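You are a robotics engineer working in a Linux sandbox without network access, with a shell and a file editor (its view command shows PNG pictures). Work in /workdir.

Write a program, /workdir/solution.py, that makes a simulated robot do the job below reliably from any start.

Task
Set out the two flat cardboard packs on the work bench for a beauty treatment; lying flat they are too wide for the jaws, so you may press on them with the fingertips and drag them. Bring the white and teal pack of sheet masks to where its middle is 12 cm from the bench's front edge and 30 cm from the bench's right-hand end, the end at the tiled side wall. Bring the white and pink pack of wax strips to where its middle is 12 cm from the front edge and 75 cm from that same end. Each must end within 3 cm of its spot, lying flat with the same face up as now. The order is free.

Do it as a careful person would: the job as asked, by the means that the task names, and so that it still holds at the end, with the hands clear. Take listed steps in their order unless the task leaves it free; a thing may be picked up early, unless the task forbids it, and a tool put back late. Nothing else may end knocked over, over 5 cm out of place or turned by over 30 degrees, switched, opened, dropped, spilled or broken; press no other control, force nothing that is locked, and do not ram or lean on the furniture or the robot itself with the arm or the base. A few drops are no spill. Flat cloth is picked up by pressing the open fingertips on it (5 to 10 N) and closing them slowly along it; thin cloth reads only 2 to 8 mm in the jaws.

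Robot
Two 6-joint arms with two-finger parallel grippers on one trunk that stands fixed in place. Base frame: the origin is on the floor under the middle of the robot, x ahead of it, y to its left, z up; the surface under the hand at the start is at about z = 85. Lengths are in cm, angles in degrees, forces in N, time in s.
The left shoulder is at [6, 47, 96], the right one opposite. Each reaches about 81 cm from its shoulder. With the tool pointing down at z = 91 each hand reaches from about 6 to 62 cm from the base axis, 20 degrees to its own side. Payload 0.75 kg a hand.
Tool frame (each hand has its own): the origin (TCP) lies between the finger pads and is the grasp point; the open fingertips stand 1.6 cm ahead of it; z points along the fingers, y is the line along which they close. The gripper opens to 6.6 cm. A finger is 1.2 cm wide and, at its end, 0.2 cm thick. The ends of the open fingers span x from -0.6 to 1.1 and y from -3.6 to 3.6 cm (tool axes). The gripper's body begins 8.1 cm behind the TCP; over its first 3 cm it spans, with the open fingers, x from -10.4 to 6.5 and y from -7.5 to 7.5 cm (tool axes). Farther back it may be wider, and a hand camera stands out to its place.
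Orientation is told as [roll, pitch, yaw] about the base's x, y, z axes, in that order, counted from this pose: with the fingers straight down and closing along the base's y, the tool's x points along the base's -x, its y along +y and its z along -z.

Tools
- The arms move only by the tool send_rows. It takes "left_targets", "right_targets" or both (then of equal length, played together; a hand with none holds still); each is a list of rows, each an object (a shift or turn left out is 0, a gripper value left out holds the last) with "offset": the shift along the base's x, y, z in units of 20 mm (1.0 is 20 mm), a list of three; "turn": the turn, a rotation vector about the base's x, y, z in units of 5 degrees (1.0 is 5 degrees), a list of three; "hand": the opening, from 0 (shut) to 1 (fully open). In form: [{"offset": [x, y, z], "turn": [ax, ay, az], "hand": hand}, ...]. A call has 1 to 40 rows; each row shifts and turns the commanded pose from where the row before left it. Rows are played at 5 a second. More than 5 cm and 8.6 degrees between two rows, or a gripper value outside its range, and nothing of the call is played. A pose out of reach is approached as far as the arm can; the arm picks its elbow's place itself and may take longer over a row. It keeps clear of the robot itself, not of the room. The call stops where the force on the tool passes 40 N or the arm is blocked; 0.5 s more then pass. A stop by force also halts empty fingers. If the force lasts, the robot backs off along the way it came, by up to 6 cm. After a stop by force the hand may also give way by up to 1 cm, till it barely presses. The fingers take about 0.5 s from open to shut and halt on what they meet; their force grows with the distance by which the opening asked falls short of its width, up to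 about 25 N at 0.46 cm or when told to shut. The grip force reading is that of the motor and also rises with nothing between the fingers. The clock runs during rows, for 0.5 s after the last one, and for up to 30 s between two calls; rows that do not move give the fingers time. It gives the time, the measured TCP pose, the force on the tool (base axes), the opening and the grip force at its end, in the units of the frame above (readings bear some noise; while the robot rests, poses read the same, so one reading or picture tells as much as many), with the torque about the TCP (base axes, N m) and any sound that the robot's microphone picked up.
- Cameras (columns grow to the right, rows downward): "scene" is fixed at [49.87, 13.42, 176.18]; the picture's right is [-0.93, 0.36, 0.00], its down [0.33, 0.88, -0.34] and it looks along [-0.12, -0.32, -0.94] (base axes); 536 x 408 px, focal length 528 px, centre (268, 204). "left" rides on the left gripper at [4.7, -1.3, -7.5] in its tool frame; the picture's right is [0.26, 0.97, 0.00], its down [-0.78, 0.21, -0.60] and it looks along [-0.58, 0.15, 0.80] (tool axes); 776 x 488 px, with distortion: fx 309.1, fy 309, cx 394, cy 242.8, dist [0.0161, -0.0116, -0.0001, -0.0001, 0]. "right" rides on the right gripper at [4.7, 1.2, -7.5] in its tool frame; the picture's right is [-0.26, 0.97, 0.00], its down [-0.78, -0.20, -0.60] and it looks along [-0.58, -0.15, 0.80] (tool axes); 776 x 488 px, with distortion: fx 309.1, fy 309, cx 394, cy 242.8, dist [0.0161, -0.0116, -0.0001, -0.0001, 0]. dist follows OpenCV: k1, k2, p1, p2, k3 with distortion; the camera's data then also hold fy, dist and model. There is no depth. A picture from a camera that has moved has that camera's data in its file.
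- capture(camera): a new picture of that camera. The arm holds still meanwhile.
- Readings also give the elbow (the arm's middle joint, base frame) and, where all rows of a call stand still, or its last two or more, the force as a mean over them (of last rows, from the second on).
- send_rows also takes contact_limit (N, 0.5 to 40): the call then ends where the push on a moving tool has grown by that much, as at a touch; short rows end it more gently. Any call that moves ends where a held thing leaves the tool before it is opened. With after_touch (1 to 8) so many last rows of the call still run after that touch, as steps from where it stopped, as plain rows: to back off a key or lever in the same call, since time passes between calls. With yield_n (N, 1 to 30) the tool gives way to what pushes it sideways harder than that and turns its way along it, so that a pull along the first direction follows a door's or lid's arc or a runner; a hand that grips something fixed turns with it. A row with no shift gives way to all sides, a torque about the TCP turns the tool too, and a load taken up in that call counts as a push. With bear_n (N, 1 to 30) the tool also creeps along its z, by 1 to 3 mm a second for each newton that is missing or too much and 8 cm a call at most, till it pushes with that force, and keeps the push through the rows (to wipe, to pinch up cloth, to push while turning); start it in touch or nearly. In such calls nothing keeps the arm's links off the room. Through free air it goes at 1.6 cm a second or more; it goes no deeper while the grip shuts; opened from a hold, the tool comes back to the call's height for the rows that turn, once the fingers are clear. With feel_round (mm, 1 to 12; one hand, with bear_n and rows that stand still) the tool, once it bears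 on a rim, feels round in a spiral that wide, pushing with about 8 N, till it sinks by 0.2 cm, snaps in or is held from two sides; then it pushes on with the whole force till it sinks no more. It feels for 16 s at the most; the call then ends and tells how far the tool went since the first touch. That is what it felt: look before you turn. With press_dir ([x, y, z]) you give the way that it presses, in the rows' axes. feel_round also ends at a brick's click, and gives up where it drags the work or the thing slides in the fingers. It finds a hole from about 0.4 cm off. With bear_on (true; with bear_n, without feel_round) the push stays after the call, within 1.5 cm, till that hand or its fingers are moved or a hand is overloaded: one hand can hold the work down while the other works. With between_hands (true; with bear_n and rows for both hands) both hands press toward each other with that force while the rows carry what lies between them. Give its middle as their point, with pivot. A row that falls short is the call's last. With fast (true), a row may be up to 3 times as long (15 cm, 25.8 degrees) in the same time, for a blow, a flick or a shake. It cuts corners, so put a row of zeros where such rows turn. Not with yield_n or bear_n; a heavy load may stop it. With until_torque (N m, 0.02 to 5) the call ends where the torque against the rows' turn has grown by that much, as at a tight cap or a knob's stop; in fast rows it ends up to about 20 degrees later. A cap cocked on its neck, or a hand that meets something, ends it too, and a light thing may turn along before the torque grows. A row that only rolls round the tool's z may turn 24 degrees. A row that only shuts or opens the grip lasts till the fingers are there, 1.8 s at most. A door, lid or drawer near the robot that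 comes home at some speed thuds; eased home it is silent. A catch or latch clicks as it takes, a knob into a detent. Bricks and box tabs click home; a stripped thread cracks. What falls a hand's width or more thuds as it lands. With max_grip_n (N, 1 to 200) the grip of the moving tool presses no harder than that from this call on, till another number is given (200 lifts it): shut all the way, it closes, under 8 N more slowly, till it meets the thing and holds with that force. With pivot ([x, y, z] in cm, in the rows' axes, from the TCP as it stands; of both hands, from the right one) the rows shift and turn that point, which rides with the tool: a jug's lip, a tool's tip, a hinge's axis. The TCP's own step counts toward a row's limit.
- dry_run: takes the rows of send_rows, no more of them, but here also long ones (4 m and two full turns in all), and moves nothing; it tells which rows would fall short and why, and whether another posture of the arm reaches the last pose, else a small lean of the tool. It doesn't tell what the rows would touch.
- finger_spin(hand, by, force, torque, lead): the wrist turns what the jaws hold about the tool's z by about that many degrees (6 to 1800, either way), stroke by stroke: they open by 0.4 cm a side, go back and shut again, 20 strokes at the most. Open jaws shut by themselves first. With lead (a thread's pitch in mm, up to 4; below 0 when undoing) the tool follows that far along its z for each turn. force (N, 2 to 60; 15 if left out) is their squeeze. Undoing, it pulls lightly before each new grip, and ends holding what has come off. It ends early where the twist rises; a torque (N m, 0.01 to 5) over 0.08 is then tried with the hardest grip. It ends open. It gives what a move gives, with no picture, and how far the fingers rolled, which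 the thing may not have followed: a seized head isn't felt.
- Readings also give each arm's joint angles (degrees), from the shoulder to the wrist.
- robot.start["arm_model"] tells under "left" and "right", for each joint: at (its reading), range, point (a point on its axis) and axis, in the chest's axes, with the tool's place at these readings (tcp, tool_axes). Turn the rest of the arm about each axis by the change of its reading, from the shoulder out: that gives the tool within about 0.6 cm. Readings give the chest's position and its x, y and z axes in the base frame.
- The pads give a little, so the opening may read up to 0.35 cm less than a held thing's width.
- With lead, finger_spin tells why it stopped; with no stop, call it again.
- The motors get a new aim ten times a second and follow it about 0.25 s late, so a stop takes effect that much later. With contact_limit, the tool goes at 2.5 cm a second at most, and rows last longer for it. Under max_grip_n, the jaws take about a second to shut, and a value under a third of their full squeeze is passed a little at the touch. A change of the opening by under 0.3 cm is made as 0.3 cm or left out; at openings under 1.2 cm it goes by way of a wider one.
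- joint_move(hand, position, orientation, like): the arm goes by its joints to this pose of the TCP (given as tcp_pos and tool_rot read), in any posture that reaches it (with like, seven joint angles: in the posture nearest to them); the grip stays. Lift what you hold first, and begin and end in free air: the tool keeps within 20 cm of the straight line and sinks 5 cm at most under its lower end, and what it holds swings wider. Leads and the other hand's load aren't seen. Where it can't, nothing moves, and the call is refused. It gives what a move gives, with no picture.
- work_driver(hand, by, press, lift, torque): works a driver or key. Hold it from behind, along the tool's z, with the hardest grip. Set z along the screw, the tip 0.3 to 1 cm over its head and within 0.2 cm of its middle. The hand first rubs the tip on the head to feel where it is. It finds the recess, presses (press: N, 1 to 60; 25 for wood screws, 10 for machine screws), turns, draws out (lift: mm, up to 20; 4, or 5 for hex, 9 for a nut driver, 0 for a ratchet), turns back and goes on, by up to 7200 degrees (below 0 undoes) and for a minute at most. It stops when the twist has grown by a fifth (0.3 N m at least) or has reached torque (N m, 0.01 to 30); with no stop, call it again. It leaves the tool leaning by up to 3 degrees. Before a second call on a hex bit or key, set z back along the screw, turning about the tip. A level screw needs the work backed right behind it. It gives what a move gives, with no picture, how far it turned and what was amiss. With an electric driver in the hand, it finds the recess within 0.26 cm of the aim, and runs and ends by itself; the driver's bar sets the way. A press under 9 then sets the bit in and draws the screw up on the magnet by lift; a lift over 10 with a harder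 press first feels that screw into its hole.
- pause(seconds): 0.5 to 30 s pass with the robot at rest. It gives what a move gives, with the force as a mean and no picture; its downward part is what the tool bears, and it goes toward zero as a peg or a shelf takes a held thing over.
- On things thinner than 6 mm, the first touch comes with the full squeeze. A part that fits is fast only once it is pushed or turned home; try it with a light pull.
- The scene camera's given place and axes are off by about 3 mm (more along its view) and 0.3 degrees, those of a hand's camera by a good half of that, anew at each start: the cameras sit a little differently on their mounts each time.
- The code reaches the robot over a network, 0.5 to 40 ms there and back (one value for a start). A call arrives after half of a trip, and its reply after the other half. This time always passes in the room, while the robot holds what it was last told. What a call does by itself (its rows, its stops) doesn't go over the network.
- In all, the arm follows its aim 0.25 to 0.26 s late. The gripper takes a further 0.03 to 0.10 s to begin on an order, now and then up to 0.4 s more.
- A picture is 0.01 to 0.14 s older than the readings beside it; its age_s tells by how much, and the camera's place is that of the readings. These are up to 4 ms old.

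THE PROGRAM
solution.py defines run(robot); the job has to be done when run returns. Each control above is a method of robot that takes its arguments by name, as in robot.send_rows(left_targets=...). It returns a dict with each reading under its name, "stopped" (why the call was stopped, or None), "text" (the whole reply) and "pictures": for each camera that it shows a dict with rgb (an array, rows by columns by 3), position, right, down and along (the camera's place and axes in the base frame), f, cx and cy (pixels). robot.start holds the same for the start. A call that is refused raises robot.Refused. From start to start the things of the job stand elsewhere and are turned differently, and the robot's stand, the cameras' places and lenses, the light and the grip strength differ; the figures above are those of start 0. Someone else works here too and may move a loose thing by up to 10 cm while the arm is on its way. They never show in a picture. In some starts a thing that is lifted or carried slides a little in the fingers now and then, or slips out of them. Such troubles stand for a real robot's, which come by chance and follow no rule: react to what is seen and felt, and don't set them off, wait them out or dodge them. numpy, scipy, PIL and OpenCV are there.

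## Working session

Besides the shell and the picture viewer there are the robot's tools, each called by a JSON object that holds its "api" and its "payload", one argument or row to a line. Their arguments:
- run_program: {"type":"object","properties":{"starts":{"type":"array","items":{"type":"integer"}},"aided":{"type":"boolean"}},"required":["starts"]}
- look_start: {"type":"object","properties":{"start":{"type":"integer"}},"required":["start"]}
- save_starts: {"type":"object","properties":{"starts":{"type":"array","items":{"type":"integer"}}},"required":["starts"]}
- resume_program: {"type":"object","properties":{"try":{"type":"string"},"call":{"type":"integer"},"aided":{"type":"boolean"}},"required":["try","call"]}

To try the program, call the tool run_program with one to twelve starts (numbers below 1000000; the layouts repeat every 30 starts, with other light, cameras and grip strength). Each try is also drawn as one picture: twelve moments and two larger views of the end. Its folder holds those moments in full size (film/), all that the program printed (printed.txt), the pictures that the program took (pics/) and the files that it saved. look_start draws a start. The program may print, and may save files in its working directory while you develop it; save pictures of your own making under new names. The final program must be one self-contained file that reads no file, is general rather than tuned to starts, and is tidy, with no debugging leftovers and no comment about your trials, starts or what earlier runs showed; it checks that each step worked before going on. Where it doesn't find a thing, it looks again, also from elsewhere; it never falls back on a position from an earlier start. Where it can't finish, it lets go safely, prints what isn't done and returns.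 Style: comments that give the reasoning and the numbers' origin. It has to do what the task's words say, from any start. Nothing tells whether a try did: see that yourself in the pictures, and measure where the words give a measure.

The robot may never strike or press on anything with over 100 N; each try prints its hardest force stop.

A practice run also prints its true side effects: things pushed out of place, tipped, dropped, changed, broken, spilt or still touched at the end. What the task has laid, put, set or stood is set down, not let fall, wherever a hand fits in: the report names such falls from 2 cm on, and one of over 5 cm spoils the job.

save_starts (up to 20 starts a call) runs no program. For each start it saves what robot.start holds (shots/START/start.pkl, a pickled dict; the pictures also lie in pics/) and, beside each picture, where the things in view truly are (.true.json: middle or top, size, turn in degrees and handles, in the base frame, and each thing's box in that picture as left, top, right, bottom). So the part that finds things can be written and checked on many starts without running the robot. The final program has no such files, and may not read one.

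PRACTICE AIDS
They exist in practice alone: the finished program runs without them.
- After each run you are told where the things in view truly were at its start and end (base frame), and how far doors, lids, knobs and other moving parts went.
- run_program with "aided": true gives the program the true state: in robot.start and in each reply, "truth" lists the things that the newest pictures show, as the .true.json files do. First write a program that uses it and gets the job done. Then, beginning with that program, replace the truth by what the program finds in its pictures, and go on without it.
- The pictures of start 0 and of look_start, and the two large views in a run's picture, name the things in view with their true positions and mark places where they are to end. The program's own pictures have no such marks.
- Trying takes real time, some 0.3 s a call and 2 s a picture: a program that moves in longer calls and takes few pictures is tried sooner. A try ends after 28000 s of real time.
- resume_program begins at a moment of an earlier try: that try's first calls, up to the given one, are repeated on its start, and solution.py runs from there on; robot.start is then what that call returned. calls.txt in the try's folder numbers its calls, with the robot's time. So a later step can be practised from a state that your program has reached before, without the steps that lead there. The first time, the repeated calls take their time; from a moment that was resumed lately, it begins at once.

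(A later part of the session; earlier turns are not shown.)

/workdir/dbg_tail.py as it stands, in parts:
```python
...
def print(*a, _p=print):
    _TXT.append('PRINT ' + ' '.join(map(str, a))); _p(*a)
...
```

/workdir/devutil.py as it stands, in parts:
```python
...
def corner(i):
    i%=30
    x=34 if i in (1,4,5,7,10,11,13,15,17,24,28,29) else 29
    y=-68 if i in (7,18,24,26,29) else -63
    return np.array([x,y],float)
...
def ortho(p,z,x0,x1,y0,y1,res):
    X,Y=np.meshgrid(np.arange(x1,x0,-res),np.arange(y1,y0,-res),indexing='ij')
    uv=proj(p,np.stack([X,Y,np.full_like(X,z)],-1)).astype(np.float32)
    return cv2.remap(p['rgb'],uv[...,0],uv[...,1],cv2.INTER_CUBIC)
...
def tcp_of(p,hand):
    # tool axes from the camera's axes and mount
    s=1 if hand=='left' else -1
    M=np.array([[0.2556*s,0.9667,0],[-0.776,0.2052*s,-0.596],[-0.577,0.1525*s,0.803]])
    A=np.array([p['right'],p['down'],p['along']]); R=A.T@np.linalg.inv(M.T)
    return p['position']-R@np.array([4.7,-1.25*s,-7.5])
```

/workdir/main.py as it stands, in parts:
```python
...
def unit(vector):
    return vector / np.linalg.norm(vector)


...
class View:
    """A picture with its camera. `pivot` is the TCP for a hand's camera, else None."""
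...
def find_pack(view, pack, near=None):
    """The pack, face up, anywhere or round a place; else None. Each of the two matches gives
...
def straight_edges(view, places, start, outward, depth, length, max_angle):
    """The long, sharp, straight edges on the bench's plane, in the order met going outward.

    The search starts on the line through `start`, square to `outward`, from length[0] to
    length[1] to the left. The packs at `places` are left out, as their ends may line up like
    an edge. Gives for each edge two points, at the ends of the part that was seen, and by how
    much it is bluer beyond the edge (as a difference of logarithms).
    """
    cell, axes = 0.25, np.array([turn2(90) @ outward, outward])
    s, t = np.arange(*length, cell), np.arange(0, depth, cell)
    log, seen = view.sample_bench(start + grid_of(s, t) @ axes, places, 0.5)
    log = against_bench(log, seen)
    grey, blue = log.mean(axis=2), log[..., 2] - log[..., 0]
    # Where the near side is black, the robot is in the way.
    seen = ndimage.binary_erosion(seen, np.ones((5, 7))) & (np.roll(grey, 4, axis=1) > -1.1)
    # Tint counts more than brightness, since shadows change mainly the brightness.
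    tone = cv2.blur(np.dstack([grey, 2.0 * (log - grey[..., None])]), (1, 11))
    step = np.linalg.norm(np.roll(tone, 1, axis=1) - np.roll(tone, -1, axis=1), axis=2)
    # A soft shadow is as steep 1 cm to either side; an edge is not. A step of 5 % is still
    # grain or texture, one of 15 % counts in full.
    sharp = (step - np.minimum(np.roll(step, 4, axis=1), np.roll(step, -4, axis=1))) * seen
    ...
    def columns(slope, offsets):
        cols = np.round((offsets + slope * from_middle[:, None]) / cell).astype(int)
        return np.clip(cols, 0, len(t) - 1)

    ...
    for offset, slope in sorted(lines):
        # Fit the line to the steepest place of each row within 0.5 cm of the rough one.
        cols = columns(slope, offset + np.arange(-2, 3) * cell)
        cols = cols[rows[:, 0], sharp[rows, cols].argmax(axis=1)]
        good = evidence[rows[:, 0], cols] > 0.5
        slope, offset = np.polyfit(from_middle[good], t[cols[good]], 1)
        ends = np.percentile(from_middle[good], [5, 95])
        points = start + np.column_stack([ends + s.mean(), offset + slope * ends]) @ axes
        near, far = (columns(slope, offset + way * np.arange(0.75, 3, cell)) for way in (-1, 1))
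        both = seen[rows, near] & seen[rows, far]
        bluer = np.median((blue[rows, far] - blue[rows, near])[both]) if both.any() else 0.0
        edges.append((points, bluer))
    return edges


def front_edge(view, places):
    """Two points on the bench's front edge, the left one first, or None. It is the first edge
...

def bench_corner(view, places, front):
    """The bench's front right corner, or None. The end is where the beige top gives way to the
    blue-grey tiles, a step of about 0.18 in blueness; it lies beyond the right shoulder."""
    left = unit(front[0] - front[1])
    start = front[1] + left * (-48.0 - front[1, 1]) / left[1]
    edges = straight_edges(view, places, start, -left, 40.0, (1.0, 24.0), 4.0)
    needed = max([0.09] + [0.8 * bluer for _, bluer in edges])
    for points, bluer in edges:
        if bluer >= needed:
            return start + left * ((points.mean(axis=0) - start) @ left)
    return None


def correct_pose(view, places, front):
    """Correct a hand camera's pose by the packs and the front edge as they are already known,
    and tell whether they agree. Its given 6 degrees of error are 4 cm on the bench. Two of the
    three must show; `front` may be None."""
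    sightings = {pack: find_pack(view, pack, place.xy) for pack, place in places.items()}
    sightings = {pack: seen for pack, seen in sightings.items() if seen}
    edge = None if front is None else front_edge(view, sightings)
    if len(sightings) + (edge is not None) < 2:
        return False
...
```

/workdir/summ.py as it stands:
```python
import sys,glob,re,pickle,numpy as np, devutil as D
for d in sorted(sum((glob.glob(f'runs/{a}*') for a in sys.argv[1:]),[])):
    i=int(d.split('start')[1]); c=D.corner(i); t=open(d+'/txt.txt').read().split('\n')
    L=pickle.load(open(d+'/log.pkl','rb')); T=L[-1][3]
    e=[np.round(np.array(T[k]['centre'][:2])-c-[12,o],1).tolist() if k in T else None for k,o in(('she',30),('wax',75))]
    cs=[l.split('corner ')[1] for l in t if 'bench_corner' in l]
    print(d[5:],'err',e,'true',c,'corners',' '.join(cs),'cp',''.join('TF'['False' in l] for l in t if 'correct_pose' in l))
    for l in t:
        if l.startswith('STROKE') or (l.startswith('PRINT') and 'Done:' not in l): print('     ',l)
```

```bash
cd /workdir && python3 summ.py 013 | grep -v "cost 1.0"; grep -v "right move\|left move\|bear\|guess" runs/013_start222/txt.txt | cut -c1-200
```

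```text
013_start222 err [[-0.2, -1.4], [-0.7, -1.7]] true [ 29. -63.] corners [29.0, -64.5] [29.0, -64.6] [29.0, -64.5] [29.0, -62.4] cp TTTT
      PRINT A step failed: the sheet masks are no longer in front of the hand.
013_start301 err [[-0.4, 0.7], [-0.7, -0.1]] true [ 34. -63.] corners [33.7, -62.9] [33.7, -63.0] [33.7, -63.0] cp TTT
013_start303 err [[-0.5, 0.6], [-0.8, 0.1]] true [ 29. -63.] corners [28.7, -63.3] [28.7, -63.2] [28.7, -63.3] cp TTT
      PRINT The sheet masks lie elsewhere now; aiming anew.
013_start306 err [[-0.6, 0.3], [-0.5, 0.4]] true [ 29. -63.] corners [28.6, -63.0] [28.7, -62.8] [28.7, -62.7] [28.7, -62.7] cp TTTT
013_start311 err [[-0.5, 1.1], [-0.4, 1.0]] true [ 34. -63.] corners [33.2, -62.7] [33.2, -62.9] [33.2, -63.2] cp TTT
013_start313 err [[-0.2, 0.2], [-0.5, 0.0]] true [ 34. -63.] corners [33.8, -63.2] [33.8, -63.5] [33.8, -63.5] cp TTT
013_start315 err [[-0.2, 0.5], [-0.8, 0.2]] true [ 34. -63.] corners [33.5, -63.1] [33.5, -63.5] [33.5, -63.5] cp TTT
013_start316 err [[0.3, -0.7], [-0.7, -0.5]] true [ 29. -63.] corners [29.5, -64.0] [29.5, -64.0] [29.5, -64.0] cp TTT
      PRINT The sheet masks lie elsewhere now; aiming anew.
013_start319 err [[-0.5, 0.1], [-0.7, 0.2]] true [ 29. -63.] corners [28.0, -63.3] [28.0, -63.5] [28.0, -63.7] [28.0, -63.7] cp TTTT
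      PRINT The wax strips lie elsewhere now; aiming anew.
013_start321 err [[-0.4, 0.4], [-0.6, 0.2]] true [ 29. -63.] corners [28.5, -62.7] [28.5, -63.0] [28.5, -63.2] cp TTT
013_start323 err [[0.1, -0.5], [-0.2, 0.2]] true [ 29. -63.] corners [29.0, -63.5] [29.1, -63.5] [29.1, -63.4] cp TTT
      PRINT The sheet masks lie elsewhere now; aiming anew.
013_start325 err [[0.1, 0.5], [-0.6, 0.1]] true [ 29. -63.] corners [29.1, -63.5] [29.0, -63.2] [29.0, -63.5] cp TTT
  cap#0 scene [('she', [43.7, -21.5], -90.0), ('wax', [36.8, -4.8], -90.0)]
    fit_pack teal scene search -> [ 43.7 -21.1] 1 0.99 0.74
    fit_pack pink scene search -> [36.8 -4.6] 1 0.94 0.79
    front_edge [[28.7, 30.7], [29.0, -49.2]]
  cap#1 right [('she', [43.7, -21.5], -90.0), ('wax', [36.8, -4.8], -90.0)]
    fit_pack teal hand search -> [ 44.3 -23.7] -2 0.99 0.86
    fit_pack pink hand search -> [37.5 -5.9] -3 0.99 0.90
    front_edge [[28.5, -21.3], [26.9, -62.0]]
    correct_pose True
    bench_corner [29.0, -64.5]
    BENCH [ 29.  -64.5] spots [ 40.9 -34.5] [40.8 10.5]
STROKE teal right grip [0. 0.] route [[43.7, -21.1], [40.9, -34.5]] cost 1.0
  cap#2 right [('she', [43.7, -21.5], -90.0), ('wax', [36.8, -4.8], -90.0)]
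    fit_pack teal hand search -> [ 43.7 -22.1] -1 0.99 0.90
  cap#3 right [('she', [36.6, -23.2], -90.0), ('wax', [36.8, -4.8], -90.0)]
  cap#4 right [('she', [36.6, -23.2], -90.0), ('wax', [36.8, -4.8], -90.0)]
    fit_pack teal hand search -> [ 37.  -23.5] -1 0.56 0.89
PRINT A step failed: the sheet masks are no longer in front of the hand.
  cap#5 scene [('she', [36.6, -23.2], -90.0), ('wax', [36.8, -4.8], -90.0)]
    fit_pack teal scene search -> [ 36.6 -22.8] 1 0.99 0.61
    fit_pack pink scene search -> [36.8 -4.6] 2 0.94 0.79
    front_edge [[28.7, 31.3], [29.0, -51.8]]
  cap#6 right [('she', [36.6, -23.2], -90.0), ('wax', [36.8, -4.8], -90.0)]
    fit_pack teal hand search -> [ 36.8 -25.1] -2 0.99 0.86
    fit_pack pink hand search -> [38.8 -6.9] -1 0.99 0.87
    front_edge [[27.9, -31.0], [26.9, -62.5]]
    correct_pose True
    bench_corner [29.0, -64.6]
    BENCH [ 29.  -64.5] spots [ 40.9 -34.5] [40.8 10.5]
STROKE teal right grip [0. 0.] route [[36.6, -22.8], [40.9, -34.5]] cost 1.0
  cap#7 right [('she', [36.6, -23.2], -90.0), ('wax', [36.8, -4.8], -90.0)]
    fit_pack teal hand search -> [ 36.5 -23.9] -0 0.99 0.91
  cap#8 right [('she', [36.6, -23.2], -90.0), ('wax', [36.8, -4.8], -90.0)]
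  cap#9 right [('she', [36.6, -23.2], -90.0), ('wax', [36.8, -4.8], -90.0)]
  cap#10 right [('she', [38.1, -26.3], -90.0), ('wax', [36.8, -4.8], -90.0)]
  cap#11 right [('she', [39.6, -30.1], -90.0), ('wax', [36.8, -4.8], -90.0)]
  cap#12 right [('she', [41.1, -33.9], -90.0), ('wax', [36.8, -4.8], -90.0)]
  cap#13 scene [('she', [40.8, -34.4], -91.0), ('wax', [36.8, -4.8], -90.0)]
    fit_pack teal scene search -> [ 41.  -33.9] -0 0.99 0.71
    fit_pack pink scene search -> [36.8 -4.6] 2 0.94 0.80
    front_edge [[28.7, 30.7], [28.9, -48.5]]
  cap#14 right [('she', [40.8, -34.4], -91.0), ('wax', [36.8, -4.8], -90.0)]
    fit_pack teal hand search -> [ 40.7 -36.3] -3 0.99 0.87
    fit_pack pink hand search -> [37.8 -5.9] -3 0.98 0.90
    front_edge [[28.3, -29.1], [26.9, -62.4]]
    correct_pose True
    bench_corner [29.0, -64.5]
    BENCH [ 29.  -64.5] spots [ 40.9 -34.5] [40.8 10.5]
STROKE pink left grip [0. 0.] route [[36.8, -4.6], [40.8, 10.5]] cost 1.0
  cap#15 left [('she', [40.8, -34.4], -91.0), ('wax', [36.8, -4.8], -90.0)]
    fit_pack pink hand search -> [36.9 -4.6] -1 0.99 0.93
  cap#16 left [('she', [40.8, -34.4], -91.0), ('wax', [36.8, -4.8], -90.0)]
  cap#17 left [('she', [40.8, -34.4], -91.0), ('wax', [36.9, -4.9], -90.0)]
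  cap#18 left [('she', [40.8, -34.4], -91.0), ('wax', [37.7, -0.8], -90.0)]
  cap#19 left [('she', [40.8, -34.4], -91.0), ('wax', [39.1, 4.1], -90.0)]
  cap#20 left [('she', [40.8, -34.4], -91.0), ('wax', [40.6, 9.1], -90.0)]
  cap#21 scene [('she', [40.8, -34.4], -91.0), ('wax', [40.3, 10.3], -89.0)]
    fit_pack teal scene search -> [ 41.  -33.9] 0 0.99 0.72
    fit_pack pink scene search -> [40.3 10.4] 3 0.84 0.81
    front_edge [[28.7, 30.1], [29.0, -49.6]]
  cap#22 right [('she', [40.8, -34.4], -91.0), ('wax', [40.3, 10.3], -89.0)]
    fit_pack teal hand search -> [ 40.9 -36.7] -3 0.99 0.88
    fit_pack pink hand search -> [60.  -2.8] -16 0.00 0.67
    front_edge [[28.3, -30.3], [26.9, -62.5]]
    correct_pose True
    bench_corner [29.0, -62.4]
    BENCH [ 29.  -64.5] spots [ 40.9 -34.5] [40.8 10.5]
PRINT Done: the sheet masks lie 12.1 cm from the front edge and 30.6 cm from the right-hand end.
PRINT Done: the wax strips lie 11.6 cm from the front edge and 74.9 cm from the right-hand end.
```

```bash
cd /workdir && cat > t9.py <<'E'
import numpy as np, sys, pickle, cv2, devutil as D, main as M
ims=[]
for a in sys.argv[1:]:
    d,ns,nh=a.split(':'); L=pickle.load(open(f'runs/{d}/log.pkl','rb'))
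    sc=M.View(L[int(ns)][2]); pl={P:s for P in M.PACKS for s in [M.find_pack(sc,P)] if s}; f=M.front_edge(sc,pl)
    p=L[int(nh)][2]; v=M.View(p,D.tcp_of(p,'right')); print(a,M.correct_pose(v,pl,f),np.round(v.position-p['position'],2))
    left=M.unit(f[0]-f[1]); st=f[1]+left*(-48-f[1,1])/left[1]
    for pts,bl in M.straight_edges(v,pl,st,-left,40.,(1.,24.),4.): print('   ',np.round(pts,1).tolist(),round(float(bl),3))
    q=dict(p); q['position']=v.position; q['right'],q['down'],q['along']=v.axes
    o=D.ortho(q,85,20,55,-80,-40,0.08)[...,::-1].copy()
    c=D.corner(int(d.split('start')[1])); cv2.circle(o,(int((-40-c[1])/.08),int((55-c[0])/.08)),3,(0,0,255),1); ims.append(o)
cv2.imwrite('pics/show.png',np.hstack(ims))
E
python3 t9.py 013_start222:0:1 013_start222:21:22 012_start222:0:5
```

```text
013_start222:0:1 True [ 0.12  0.16 -0.18]
    [[31.3, -62.5], [46.4, -62.5]] 0.095
    [[31.6, -64.7], [46.9, -64.3]] 0.121
    [[31.4, -77.2], [47.6, -77.5]] 0.003
013_start222:21:22 True [ 0.1   0.14 -0.21]
    [[31.5, -62.3], [49.5, -62.5]] 0.102
    [[31.8, -64.6], [50.0, -64.4]] 0.127
012_start222:0:5 True [ 0.13  0.12 -0.17]
    [[31.4, -62.4], [47.1, -62.5]] 0.1
    [[33.5, -64.6], [47.7, -64.2]] 0.12
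    [[31.4, -77.5], [47.6, -77.9]] 0.008
```

View /workdir/pics/show.png

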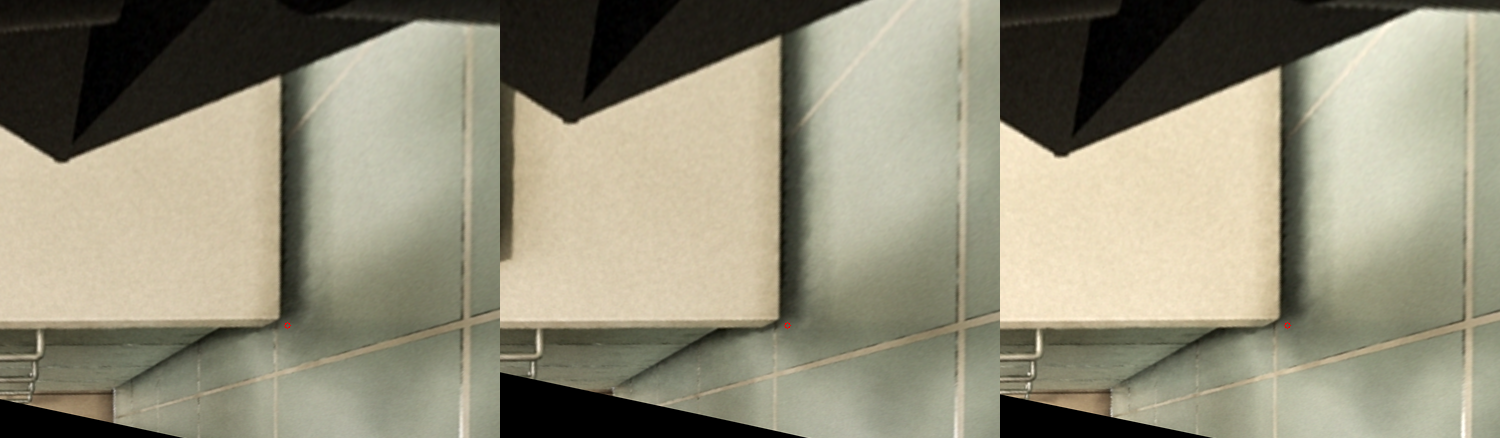

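```bash
cd /workdir && python3 - <<'E'
s=open('main.py').read()
def rep(a,b):
    global s
    assert s.count(a)==1,(s.count(a),a)
    s=s.replace(a,b)
rep('''        near, far = (columns(slope, offset + way * np.arange(0.75, 3, cell)) for way in (-1, 1))
''','''        near, far = (columns(slope, offset + way * np.arange(0.75, 6, cell)) for way in (-1, 1))
''')
rep("grey, blue = log.mean(axis=2), log[..., 2] - log[..., 0]","grey, blue = log.mean(axis=2), log[..., 1:].mean(axis=2) - log[..., 0]")
open('main.py','w').write(s)
E
cat > t10.py <<'E'
import numpy as np, sys, pickle, cv2, glob, devutil as D, main as M
from multiprocessing import Pool
cv2.setNumThreads(1)
def one(d):
    L=pickle.load(open(f'{d}/log.pkl','rb')); c=D.corner(int(d.split('start')[1])); out=[]; n=0
    for k,(ln,cam,p,T,_,_) in enumerate(L):
        if cam=='scene':
            if n>=2: break
            sc=M.View(p); pl={P:s for P in M.PACKS for s in [M.find_pack(sc,P)] if s}; f=M.front_edge(sc,pl); v=sc
        elif cam=='right' and D.tcp_of(p,cam)[2]>110:
            v=M.View(p,D.tcp_of(p,cam))
            if not M.correct_pose(v,pl,f): continue
            n+=1
        else: continue
        if cam=='scene' and n: continue
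        left=M.unit(f[0]-f[1]); st=f[1]+left*(-48-f[1,1])/left[1]
        E=M.straight_edges(v,pl,st,-left,40.,(1.,24.),4.); b=M.bench_corner(v,pl,f)
        out.append(f"{cam[0]}:"+' '.join(f"{c[1]-pts[:,1].mean():.1f}/{bl:.2f}" for pts,bl in E[:4])+(' ->None' if b is None else (' ->BAD' if abs(b[1]-c[1])>1.2 else '')))
    return d[5:].ljust(13)+' | '.join(out)
if __name__=='__main__':
    with Pool(2) as P: print('\n'.join(P.map(one,sorted(sum((glob.glob(f'runs/{a}*') for a in sys.argv[1:]),[])),1)))
E
python3 t10.py 008 012 013
```

```text
008_start10  s: ->None | r:-0.9/0.10 1.2/0.09 14.4/0.00 | r:-0.7/0.10 1.4/0.09 14.0/0.00
008_start17  s:0.7/0.10 | r:0.5/0.08 2.5/0.08 16.5/-0.01 ->None | r:0.5/0.08 2.5/0.08 16.0/-0.01 ->None
008_start22  s: ->None | r:-0.3/0.10 1.8/0.09 14.5/0.00 | r:-0.3/0.10 1.8/0.10 14.3/0.00
008_start24  s:0.2/0.15 2.3/0.14 19.0/0.00 | r:0.2/0.13 2.4/0.13 18.2/-0.05 | r:-0.1/0.14 2.2/0.13 17.2/-0.01
008_start29  s:-0.5/0.14 | r:-0.5/0.12 1.8/0.10 17.0/-0.00 | r:-0.5/0.12 1.8/0.11 16.3/0.00
008_start4   s:-0.5/0.13 1.5/0.12 | r:0.5/0.12 3.0/0.12 16.8/-0.01 | r:0.2/0.12 2.6/0.12 15.7/-0.01
012_start0   s:0.4/0.13 2.2/0.10 | r:-0.0/0.11 2.0/0.10 14.7/0.01 | r:-0.0/0.11 2.2/0.10 14.8/0.00
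012_start14  s:-0.0/0.18 | r:0.0/0.12 2.3/0.11 15.6/0.01 | r:0.0/0.12 2.3/0.11 15.4/0.01
012_start18  s:-0.6/0.12 1.4/0.08 | r:-0.6/0.11 1.5/0.09 16.7/0.00 | r:-0.5/0.11 1.6/0.10 16.2/0.01
012_start20  s: ->None | r:0.0/0.15 2.5/0.13 15.6/0.02 | r:0.1/0.15 2.5/0.13 15.2/0.02
012_start222 s: ->None | s: ->None | s: ->None | r:-0.5/0.08 1.5/0.09 14.4/0.01 ->None | r:-0.5/0.08 1.5/0.09 14.7/0.01 ->None
012_start28  s: ->None | r:-0.0/0.10 2.0/0.09 15.7/0.02 | r:-0.3/0.10 1.9/0.09 15.0/0.02
012_start31  s: ->None | r:-0.5/0.10 1.5/0.08 14.7/0.01 | r:-0.5/0.10 1.4/0.08
012_start33  s: ->None | r:-0.3/0.14 2.0/0.12 15.1/0.00 | r:-0.1/0.14 2.2/0.12 15.0/0.00
012_start37  s: ->None | r:-0.3/0.13 1.9/0.11 17.5/0.00 | r:-0.8/0.13 1.5/0.12 16.2/0.01
012_start38  s: ->None | r:-0.2/0.11 1.9/0.10 14.8/-0.00 | r:-0.0/0.11 2.2/0.10 14.7/-0.01
012_start39  s: ->None | r:-0.3/0.11 1.9/0.10 15.3/0.02 | r:-0.5/0.11 1.7/0.10 14.4/0.02
012_start5   s: ->None | r:-0.7/0.11 1.5/0.09 16.7/0.01 | r:-0.2/0.12 2.0/0.11 14.4/-0.01
013_start222 s: ->None | r:-0.5/0.08 1.5/0.08 14.4/0.01 ->None | r:-0.5/0.08 1.5/0.09 14.2/0.00 ->None
013_start301 s: ->None | r:-0.1/0.12 2.0/0.11 15.2/0.01 | r:-0.0/0.12 2.1/0.11 14.7/0.01
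013_start303 s: ->None | r:0.3/0.12 2.4/0.11 15.5/0.02 | r:0.2/0.12 2.5/0.10 15.3/0.02
013_start306 s: ->None | r:0.0/0.10 2.1/0.10 15.4/0.01 | r:-0.2/0.10 1.9/0.10 14.8/0.00
013_start311 s: ->None | r:-0.2/0.11 2.0/0.11 14.8/-0.00 | r:-0.1/0.11 2.2/0.11 14.3/-0.01
013_start313 s:0.4/0.13 1.5/0.10 | r:0.2/0.08 2.2/0.08 15.3/0.00 ->None | r:0.5/0.08 2.5/0.08 15.4/0.00 ->None
013_start315 s: ->None | r:0.2/0.13 2.4/0.12 15.7/0.00 | r:0.5/0.13 2.9/0.12 15.7/0.00
013_start316 s: ->None | r:1.0/0.14 3.4/0.12 17.1/0.00 | r:1.0/0.14 3.4/0.12 16.5/-0.00
013_start319 s: ->None | r:0.3/0.13 2.6/0.13 15.8/0.02 | r:0.5/0.13 2.9/0.13 15.6/0.02
013_start321 s: ->None | r:-0.2/0.10 1.9/0.10 15.2/0.02 | r:0.0/0.11 2.3/0.10
013_start323 s:0.6/0.12 2.7/0.10 15.2/0.00 18.9/-0.06 | r:0.6/0.11 2.7/0.09 16.5/0.02 | r:0.6/0.11 2.6/0.09 15.7/0.02
013_start325 s: ->None | r:0.5/0.13 2.7/0.12 16.1/0.01 | r:0.2/0.13 2.6/0.13 15.6/0.00
```

```bash
cd /workdir && python3 - <<'E'
s=open('main.py').read()
def rep(a,b):
    global s
    assert s.count(a)==1,(s.count(a),a)
    s=s.replace(a,b)
a=s.index("def bench_corner("); b=s.index("def correct_pose(")
s=s[:a]+'''def bench_corner(view, places, front):
    """The bench's front right corner, or None. The end lies beyond the right shoulder, at the
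    first edge where the beige top gives way to the blue-green tiles. They are about 0.1 cooler
    in tint; a shadow or a line of grout has the same tint on both sides."""
    left = unit(front[0] - front[1])
    start = front[1] + left * (-48.0 - front[1, 1]) / left[1]
    for points, cooler in straight_edges(view, places, start, -left, 40.0, (1.0, 24.0), 4.0):
        if cooler > 0.04:
            return start + left * ((points.mean(axis=0) - start) @ left)
    return None


'''+s[b:]
rep("much it is bluer beyond the edge (as a difference of logarithms).","much the tint is cooler beyond the edge (as a difference of logarithms).")
rep("grey, blue = log.mean","grey, cool = log.mean")
rep('''        bluer = np.median((blue[rows, far] - blue[rows, near])[both]) if both.any() else 0.0
        edges.append((points, bluer))''','''        cooler = np.median((cool[rows, far] - cool[rows, near])[both]) if both.any() else 0.0
        edges.append((points, cooler))''')
rep('''        near, far = (columns(slope, offset + way''','''        # The tint is taken over 6 cm to each side, well past the dark gap along the wall.
        near, far = (columns(slope, offset + way''')
open('main.py','w').write(s)
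E
python3 t10.py 008 012 013 | grep -c "r:[^|]*->"; cat main.py dbg_tail.py > solution.py
```

```text
0
```

{"api": "run_program", "payload": {
  "starts": [402,407,409,410,414,416,417,418,419,427,452,457],
  "aided": true
}}

```text
start 402: the program ran to its end; ended at 72 s after 43 calls; force stops 0; side effects: none; picture: runs/014_start402/film.png
truly, at the start (base frame, cm): sheet masks box middle [43.7, -21.5, 86.7], turned -90.0 degrees; work bench front top [42.8, 35.0, 85.0], turned -90.0 degrees; wax strips box middle [36.8, -4.8, 86.5], turned -90.0 degrees; make-up brush middle [61.8, -7.6, 85.8], turned -174.0 degrees; soap end middle [64.0, 5.6, 85.7], turned -40.0 degrees; make-up brush middle [65.3, -7.6, 85.8], turned -174.0 degrees; yellow glass cloth middle [62.0, 22.8, 86.1], its own corners [[56.1, 29.6, 85.3], [55.6, 28.5, 85.8], [54.1, 27.7, 86.0], [56.3, 29.6, 86.8]], 29% lying open; soap end middle [68.0, 6.8, 85.7], turned -65.0 degrees; rinsing cup middle [63.0, -38.0, 90.0], turned -90.0 degrees
truly, at the end (base frame, cm): sheet masks box middle [40.7, -32.7, 86.7], turned -91.0 degrees; work bench front top [42.8, 35.0, 85.0], turned -90.0 degrees; wax strips box middle [40.5, 12.0, 86.5], turned -89.0 degrees
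truly, parts that move: top far right bench drawer slides from 0 (shut) to 380 (open) mm: 0 at the start, 0 to 0 on the way, 0 at the end; make-up brush cleaner start button slides from 0 (shut) to 4 (open) mm: -0 at the start, -0 to -0 on the way, -0 at the end; second far right bench drawer slides from 0 (shut) to 380 (open) mm: 0 at the start, 0 to 0 on the way, 0 at the end
Done: the sheet masks lie 11.9 cm from the front edge and 30.4 cm from the right-hand end.
Done: the wax strips lie 11.7 cm from the front edge and 75.1 cm from the right-hand end.

start 407: the program ran to its end; ended at 103 s after 61 calls; force stops 0; side effects: none; picture: runs/014_start407/film.png
truly, at the start (base frame, cm): sheet masks box middle [53.0, -25.4, 86.7], turned -90.0 degrees; work bench front top [47.8, 35.0, 85.0], turned -90.0 degrees; wax strips box middle [51.5, -13.8, 86.5], turned -90.0 degrees; rinsing cup middle [68.0, -38.0, 90.0], turned -90.0 degrees; measuring jug middle [76.0, -25.0, 92.2], turned 110.0 degrees; make-up brush middle [66.8, -7.6, 85.8], turned -174.0 degrees; top far right bench drawer middle [52.5, -38.5, 69.2], slid to 0.0 (shut 0.0, open 38.0)
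truly, at the end (base frame, cm): sheet masks box middle [45.5, -32.6, 86.7], turned -89.0 degrees; work bench front top [47.8, 35.0, 85.0], turned -90.0 degrees; wax strips box middle [45.3, 12.2, 86.5], turned -90.0 degrees
truly, parts that move: top far right bench drawer slides from 0 (shut) to 380 (open) mm: 0 at the start, 0 to 0 on the way, 0 at the end; make-up brush cleaner start button slides from 0 (shut) to 4 (open) mm: -0 at the start, -0 to -0 on the way, -0 at the end; second far right bench drawer slides from 0 (shut) to 380 (open) mm: 0 at the start, 0 to 0 on the way, 0 at the end; battery tester test button slides from 0 (shut) to 4 (open) mm: -0 at the start, -0 to -0 on the way, -0 at the end
Done: the sheet masks lie 11.7 cm from the front edge and 30.2 cm from the right-hand end.
Done: the wax strips lie 11.6 cm from the front edge and 75.3 cm from the right-hand end.

start 409: the program ran to its end; ended at 97 s after 60 calls; force stops 0; side effects: none; picture: runs/014_start409/film.png
truly, at the start (base frame, cm): sheet masks box middle [36.9, -20.9, 86.7], turned -90.0 degrees; work bench front top [42.8, 35.0, 85.0], turned -90.0 degrees; wax strips box middle [40.6, -2.8, 86.5], turned -90.0 degrees; rinsing cup middle [63.0, -38.0, 90.0], turned -90.0 degrees; cleaning sponge middle [63.0, -54.0, 86.6]; soap end middle [64.0, 5.6, 85.7], turned -40.0 degrees; make-up brush middle [61.8, -7.6, 85.8], turned -174.0 degrees; yellow glass cloth middle [62.0, 22.8, 86.1], its own corners [[56.1, 29.6, 85.3], [55.6, 28.5, 85.8], [54.1, 27.7, 86.0], [56.3, 29.6, 86.8]], 29% lying open; measuring jug middle [71.0, -25.0, 92.2], turned 110.0 degrees; soap end middle [68.0, 6.8, 85.7], turned -65.0 degrees; top far right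 bench drawer middle [47.5, -38.5, 69.2], slid to 0.0 (shut 0.0, open 38.0); make-up brush middle [65.3, -7.6, 85.8], turned -174.0 degrees; soap end middle [72.0, 8.0, 85.7], turned -90.0 degrees; dosing cup middle [58.8, 39.0, 87.8], turned -90.0 degrees
truly, at the end (base frame, cm): sheet masks box middle [40.6, -32.5, 86.7], turned -91.0 degrees; work bench front top [42.8, 35.0, 85.0], turned -90.0 degrees; wax strips box middle [40.5, 12.4, 86.5], turned -90.0 degrees
truly, parts that move: top far right bench drawer slides from 0 (shut) to 380 (open) mm: 0 at the start, 0 to 0 on the way, 0 at the end; second far right bench drawer slides from 0 (shut) to 380 (open) mm: 0 at the start, 0 to 0 on the way, 0 at the end; make-up brush cleaner start button slides from 0 (shut) to 4 (open) mm: -0 at the start, -0 to -0 on the way, -0 at the end
The sheet masks lie elsewhere now; aiming anew.
Done: the sheet masks lie 11.8 cm from the front edge and 30.2 cm from the right-hand end.
Done: the wax strips lie 11.9 cm from the front edge and 75.5 cm from the right-hand end.

start 410: the program ran to its end; ended at 78 s after 48 calls; force stops 0; side effects: none; picture: runs/014_start410/film.png
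truly, at the start (base frame, cm): sheet masks box middle [40.5, -25.7, 86.7], turned -90.0 degrees; work bench front top [42.8, 35.0, 85.0], turned -90.0 degrees; wax strips box middle [49.7, -1.0, 86.5], turned -90.0 degrees; rinsing cup middle [63.0, -38.0, 90.0], turned -90.0 degrees; measuring jug middle [71.0, -25.0, 92.2], turned 110.0 degrees; make-up brush middle [61.8, -7.6, 85.8], turned -174.0 degrees; make-up brush middle [65.3, -7.6, 85.8], turned -174.0 degrees; top far right bench drawer middle [47.5, -38.5, 69.2], slid to 0.0 (shut 0.0, open 38.0); cleaning sponge middle [63.0, -54.0, 86.6]; soap end middle [64.0, 5.6, 85.7], turned -40.0 degrees; yellow glass cloth middle [62.0, 22.8, 86.1], its own corners [[56.1, 29.6, 85.3], [55.6, 28.6, 85.8], [54.1, 27.8, 86.0], [56.3, 29.6, 86.8]], 29% lying open; soap end middle [68.0, 6.8, 85.7], turned -65.0 degrees
truly, at the end (base frame, cm): sheet masks box middle [40.5, -33.6, 86.7], turned -88.0 degrees; work bench front top [42.8, 35.0, 85.0], turned -90.0 degrees; wax strips box middle [40.3, 12.0, 86.5], turned -92.0 degrees
truly, parts that move: top far right bench drawer slides from 0 (shut) to 380 (open) mm: 0 at the start, 0 to 0 on the way, 0 at the end; second far right bench drawer slides from 0 (shut) to 380 (open) mm: 0 at the start, 0 to 0 on the way, 0 at the end; make-up brush cleaner start button slides from 0 (shut) to 4 (open) mm: -0 at the start, -0 to -0 on the way, -0 at the end; battery tester test button slides from 0 (shut) to 4 (open) mm: -0 at the start, -0 to -0 on the way, -0 at the end; battery tester contact flap turns from 0 (shut) to 100 (open) degrees: 100 at the start, 100 to 100 on the way, 100 at the end
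The sheet masks lie elsewhere now; aiming anew.
Done: the sheet masks lie 11.9 cm from the front edge and 29.4 cm from the right-hand end.
Done: the wax strips lie 11.7 cm from the front edge and 75.3 cm from the right-hand end.

start 414: the program ran to its end; ended at 102 s after 61 calls; force stops 0; side effects: none; picture: runs/014_start414/film.png
truly, at the start (base frame, cm): sheet masks box middle [53.3, -28.9, 86.7], turned -90.0 degrees; work bench front top [47.8, 30.0, 85.0], turned -90.0 degrees; wax strips box middle [49.0, -13.2, 86.5], turned -90.0 degrees; rinsing cup middle [68.0, -43.0, 90.0], turned -90.0 degrees; make-up brush middle [66.8, -12.6, 85.8], turned -174.0 degrees; soap end middle [69.0, 0.6, 85.7], turned -40.0 degrees
truly, at the end (base frame, cm): sheet masks box middle [45.8, -38.2, 86.7], turned -89.0 degrees; work bench front top [47.8, 30.0, 85.0], turned -90.0 degrees; wax strips box middle [45.4, 7.0, 86.5], turned -89.0 degrees
truly, parts that move: top far right bench drawer slides from 0 (shut) to 380 (open) mm: 0 at the start, 0 to 0 on the way, 0 at the end; make-up brush cleaner start button slides from 0 (shut) to 4 (open) mm: -0 at the start, -0 to -0 on the way, -0 at the end; second far right bench drawer slides from 0 (shut) to 380 (open) mm: 0 at the start, 0 to 0 on the way, 0 at the end; battery tester test button slides from 0 (shut) to 4 (open) mm: -0 at the start, -0 to -0 on the way, -0 at the end
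Done: the sheet masks lie 12.0 cm from the front edge and 29.9 cm from the right-hand end.
Done: the wax strips lie 11.6 cm from the front edge and 75.0 cm from the right-hand end.

start 416: the program ran to its end; ended at 100 s after 62 calls; force stops 0; side effects: none; picture: runs/014_start416/film.png
truly, at the start (base frame, cm): sheet masks box middle [47.9, -30.8, 86.7], turned -90.0 degrees; work bench front top [42.8, 30.0, 85.0], turned -90.0 degrees; wax strips box middle [38.6, -15.7, 86.5], turned -90.0 degrees; vitamin tablet middle [60.0, 47.0, 85.3], turned -90.0 degrees; vitamin tablet middle [60.0, 50.0, 85.3], turned -90.0 degrees; vitamin tablet middle [60.0, 44.0, 85.3], turned -90.0 degrees; sunday lid middle [59.3, 57.8, 87.2], turned to -0.0 degrees (shut 0.0, open 110.0); dosing cup middle [58.8, 34.0, 87.8], turned -90.0 degrees; saturday lid middle [59.3, 60.7, 87.2], turned to -0.0 degrees (shut 0.0, open 110.0); electric toothbrush button middle [67.3, 56.0, 95.0], slid to -0.0 (shut 0.0, open 0.4); friday lid middle [59.3, 63.6, 87.2], turned to -0.0 degrees (shut 0.0, open 110.0); thursday lid middle [59.3, 66.5, 87.2], turned to -0.0 degrees (shut 0.0, open 110.0); electric toothbrush middle [69.0, 56.0, 96.1], turned -90.0 degrees; weekly pill box middle [59.5, 66.5, 86.0], turned -90.0 degrees; rechargeable battery middle [68.1, 46.9, 86.1], turned 94.0 degrees; rechargeable battery middle [68.6, 44.7, 86.1], turned -85.0 degrees
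truly, at the end (base frame, cm): sheet masks box middle [40.7, -37.5, 86.7], turned -91.0 degrees; work bench front top [42.8, 30.0, 85.0], turned -90.0 degrees; wax strips box middle [40.4, 7.8, 86.5], turned -90.0 degrees
truly, parts that move: sunday lid turns from 0 (shut) to 110 (open) degrees: -0 at the start, -0 to -0 on the way, -0 at the end; saturday lid turns from 0 (shut) to 110 (open) degrees: -0 at the start, -0 to -0 on the way, -0 at the end; electric toothbrush button slides from 0 (shut) to 4 (open) mm: -0 at the start, -0 to -0 on the way, -0 at the end; friday lid turns from 0 (shut) to 110 (open) degrees: -0 at the start, -0 to -0 on the way, -0 at the end; thursday lid turns from 0 (shut) to 110 (open) degrees: -0 at the start, -0 to -0 on the way, -0 at the end; top far right bench drawer slides from 0 (shut) to 380 (open) mm: 0 at the start, 0 to 0 on the way, 0 at the end; make-up brush cleaner start button slides from 0 (shut) to 4 (open) mm: -0 at the start, -0 to -0 on the way, -0 at the end; battery tester test button slides from 0 (shut) to 4 (open) mm: -0 at the start, -0 to -0 on the way, -0 at the end
Done: the sheet masks lie 12.0 cm from the front edge and 29.9 cm from the right-hand end.
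Done: the wax strips lie 11.7 cm from the front edge and 75.1 cm from the right-hand end.

start 417: the program ran to its end; ended at 102 s after 64 calls; force stops 0; side effects: none; picture: runs/014_start417/film.png
truly, at the start (base frame, cm): sheet masks box middle [38.2, -26.1, 86.7], turned -90.0 degrees; work bench front top [42.8, 35.0, 85.0], turned -90.0 degrees; wax strips box middle [49.1, 6.4, 86.5], turned -90.0 degrees; make-up brush middle [61.8, -7.6, 85.8], turned -174.0 degrees; rinsing cup middle [63.0, -38.0, 90.0], turned -90.0 degrees; yellow glass cloth middle [62.0, 22.8, 86.1], its own corners [[56.1, 29.6, 85.3], [55.6, 28.6, 85.8], [54.1, 27.8, 86.0], [56.3, 29.6, 86.8]], 29% lying open; soap end middle [64.0, 5.6, 85.7], turned -40.0 degrees; make-up brush middle [65.3, -7.6, 85.8], turned -174.0 degrees; measuring jug middle [71.0, -25.0, 92.2], turned 110.0 degrees; soap end middle [68.0, 6.8, 85.7], turned -65.0 degrees; top far right bench drawer middle [47.5, -38.5, 69.2], slid to 0.0 (shut 0.0, open 38.0); dosing cup middle [58.8, 39.0, 87.8], turned -90.0 degrees; soap end middle [72.0, 8.0, 85.7], turned -90.0 degrees
truly, at the end (base frame, cm): sheet masks box middle [40.6, -32.0, 86.7], turned -90.0 degrees; work bench front top [42.8, 35.0, 85.0], turned -90.0 degrees; wax strips box middle [40.7, 13.0, 86.5], turned -90.0 degrees
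truly, parts that move: top far right bench drawer slides from 0 (shut) to 380 (open) mm: 0 at the start, 0 to 0 on the way, 0 at the end; second far right bench drawer slides from 0 (shut) to 380 (open) mm: 0 at the start, 0 to 0 on the way, 0 at the end; make-up brush cleaner start button slides from 0 (shut) to 4 (open) mm: -0 at the start, -0 to -0 on the way, -0 at the end; battery tester test button slides from 0 (shut) to 4 (open) mm: -0 at the start, -0 to -0 on the way, -0 at the end; battery tester contact flap turns from 0 (shut) to 100 (open) degrees: 100 at the start, 100 to 100 on the way, 100 at the end
The sheet masks lie elsewhere now; aiming anew.
Done: the sheet masks lie 11.6 cm from the front edge and 30.6 cm from the right-hand end.
Done: the wax strips lie 11.9 cm from the front edge and 75.4 cm from the right-hand end.

start 418: the program ran to its end; ended at 82 s after 53 calls; force stops 0; side effects: none; picture: runs/014_start418/film.png
truly, at the start (base frame, cm): sheet masks box middle [52.9, -27.5, 86.7], turned -90.0 degrees; work bench front top [47.8, 35.0, 85.0], turned -90.0 degrees; wax strips box middle [40.9, -5.7, 86.5], turned -90.0 degrees
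truly, at the end (base frame, cm): sheet masks box middle [46.3, -33.5, 86.7], turned -92.0 degrees; work bench front top [47.8, 35.0, 85.0], turned -90.0 degrees; wax strips box middle [45.8, 12.2, 86.5], turned -90.0 degrees
truly, parts that move: top far right bench drawer slides from 0 (shut) to 380 (open) mm: 0 at the start, 0 to 0 on the way, 0 at the end; make-up brush cleaner start button slides from 0 (shut) to 4 (open) mm: -0 at the start, -0 to -0 on the way, -0 at the end; second far right bench drawer slides from 0 (shut) to 380 (open) mm: 0 at the start, 0 to 0 on the way, 0 at the end
The sheet masks lie elsewhere now; aiming anew.
Done: the sheet masks lie 12.5 cm from the front edge and 29.7 cm from the right-hand end.
Done: the wax strips lie 12.0 cm from the front edge and 75.5 cm from the right-hand end.

start 419: the program ran to its end; ended at 110 s after 64 calls; force stops 0; side effects: none; picture: runs/014_start419/film.png
truly, at the start (base frame, cm): sheet masks box middle [43.5, -30.1, 86.7], turned -90.0 degrees; work bench front top [47.8, 30.0, 85.0], turned -90.0 degrees; wax strips box middle [50.1, -10.5, 86.5], turned -90.0 degrees; soap end middle [69.0, 0.6, 85.7], turned -40.0 degrees; make-up brush middle [66.8, -12.6, 85.8], turned -174.0 degrees; yellow glass cloth middle [67.0, 17.8, 86.1], its own corners [[61.1, 24.6, 85.3], [60.6, 23.5, 85.8], [59.1, 22.7, 86.0], [61.3, 24.6, 86.8]], 29% lying open
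truly, at the end (base frame, cm): sheet masks box middle [46.1, -38.6, 86.7], turned -91.0 degrees; work bench front top [47.8, 30.0, 85.0], turned -90.0 degrees; wax strips box middle [45.3, 6.8, 86.5], turned -91.0 degrees
truly, parts that move: top far right bench drawer slides from 0 (shut) to 380 (open) mm: 0 at the start, 0 to 0 on the way, 0 at the end; second far right bench drawer slides from 0 (shut) to 380 (open) mm: 0 at the start, 0 to 0 on the way, 0 at the end; make-up brush cleaner start button slides from 0 (shut) to 4 (open) mm: -0 at the start, -0 to -0 on the way, -0 at the end; battery tester test button slides from 0 (shut) to 4 (open) mm: -0 at the start, -0 to -0 on the way, -0 at the end
The sheet masks lie elsewhere now; aiming anew.
Done: the sheet masks lie 12.3 cm from the front edge and 29.5 cm from the right-hand end.
Done: the wax strips lie 11.6 cm from the front edge and 74.9 cm from the right-hand end.

start 427: the program ran to its end; ended at 74 s after 44 calls; force stops 0; side effects: none; picture: runs/014_start427/film.png
truly, at the start (base frame, cm): sheet masks box middle [44.0, -22.4, 86.7], turned -90.0 degrees; work bench front top [47.8, 30.0, 85.0], turned -90.0 degrees; wax strips box middle [40.7, -9.8, 86.5], turned -90.0 degrees; soap end middle [69.0, 0.6, 85.7], turned -40.0 degrees; make-up brush middle [66.8, -12.6, 85.8], turned -174.0 degrees
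truly, at the end (base frame, cm): sheet masks box middle [45.7, -37.4, 86.7], turned -91.0 degrees; wax strips box middle [45.5, 7.1, 86.5], turned -91.0 degrees
truly, parts that move: top far right bench drawer slides from 0 (shut) to 380 (open) mm: 0 at the start, 0 to 0 on the way, 0 at the end; make-up brush cleaner start button slides from 0 (shut) to 4 (open) mm: -0 at the start, -0 to -0 on the way, -0 at the end; second far right bench drawer slides from 0 (shut) to 380 (open) mm: 0 at the start, 0 to 0 on the way, 0 at the end
Done: the sheet masks lie 11.9 cm from the front edge and 30.5 cm from the right-hand end.
Done: the wax strips lie 11.8 cm from the front edge and 75.1 cm from the right-hand end.

start 452: the program ran to its end; ended at 69 s after 42 calls; force stops 0; side effects: none; picture: runs/014_start452/film.png
truly, at the start (base frame, cm): sheet masks box middle [42.7, -21.3, 86.7], turned -90.0 degrees; work bench front top [42.8, 35.0, 85.0], turned -90.0 degrees; wax strips box middle [45.1, 0.4, 86.5], turned -90.0 degrees; rinsing cup middle [63.0, -38.0, 90.0], turned -90.0 degrees; soap end middle [64.0, 5.6, 85.7], turned -40.0 degrees; yellow glass cloth middle [62.0, 22.8, 86.1], its own corners [[56.1, 29.6, 85.3], [55.6, 28.6, 85.8], [54.1, 27.8, 86.0], [56.3, 29.6, 86.8]], 29% lying open; make-up brush middle [61.8, -7.6, 85.8], turned -174.0 degrees; soap end middle [68.0, 6.8, 85.7], turned -65.0 degrees; measuring jug middle [71.0, -25.0, 92.2], turned 110.0 degrees; make-up brush middle [65.3, -7.6, 85.8], turned -174.0 degrees; cleaning sponge middle [63.0, -54.0, 86.6]; soap end middle [72.0, 8.0, 85.7], turned -90.0 degrees; top far right bench drawer middle [47.5, -38.5, 69.2], slid to 0.0 (shut 0.0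, open 38.0); dosing cup middle [58.8, 39.0, 87.8], turned -90.0 degrees
truly, at the end (base frame, cm): sheet masks box middle [40.7, -32.4, 86.7], turned -91.0 degrees; work bench front top [42.8, 35.0, 85.0], turned -90.0 degrees; wax strips box middle [40.5, 12.5, 86.5], turned -90.0 degrees
truly, parts that move: top far right bench drawer slides from 0 (shut) to 380 (open) mm: 0 at the start, 0 to 0 on the way, 0 at the end; make-up brush cleaner start button slides from 0 (shut) to 4 (open) mm: -0 at the start, -0 to -0 on the way, -0 at the end; battery tester test button slides from 0 (shut) to 4 (open) mm: -0 at the start, -0 to -0 on the way, -0 at the end
Done: the sheet masks lie 11.9 cm from the front edge and 30.4 cm from the right-hand end.
Done: the wax strips lie 11.7 cm from the front edge and 75.1 cm from the right-hand end.

start 457: the program ran to its end; ended at 74 s after 45 calls; force stops 0; side effects: none; picture: runs/014_start457/film.png
truly, at the start (base frame, cm): sheet masks box middle [44.0, -22.4, 86.7], turned -90.0 degrees; wax strips box middle [40.7, -9.8, 86.5], turned -90.0 degrees
truly, at the end (base frame, cm): sheet masks box middle [45.7, -37.3, 86.7], turned -91.0 degrees; wax strips box middle [45.4, 7.6, 86.5], turned -91.0 degrees
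truly, parts that move: top far right bench drawer slides from 0 (shut) to 380 (open) mm: 0 at the start, 0 to 0 on the way, 0 at the end; make-up brush cleaner start button slides from 0 (shut) to 4 (open) mm: -0 at the start, -0 to -0 on the way, -0 at the end; second far right bench drawer slides from 0 (shut) to 380 (open) mm: 0 at the start, 0 to 0 on the way, 0 at the end
Done: the sheet masks lie 11.9 cm from the front edge and 30.2 cm from the right-hand end.
Done: the wax strips lie 11.7 cm from the front edge and 75.1 cm from the right-hand end.
```

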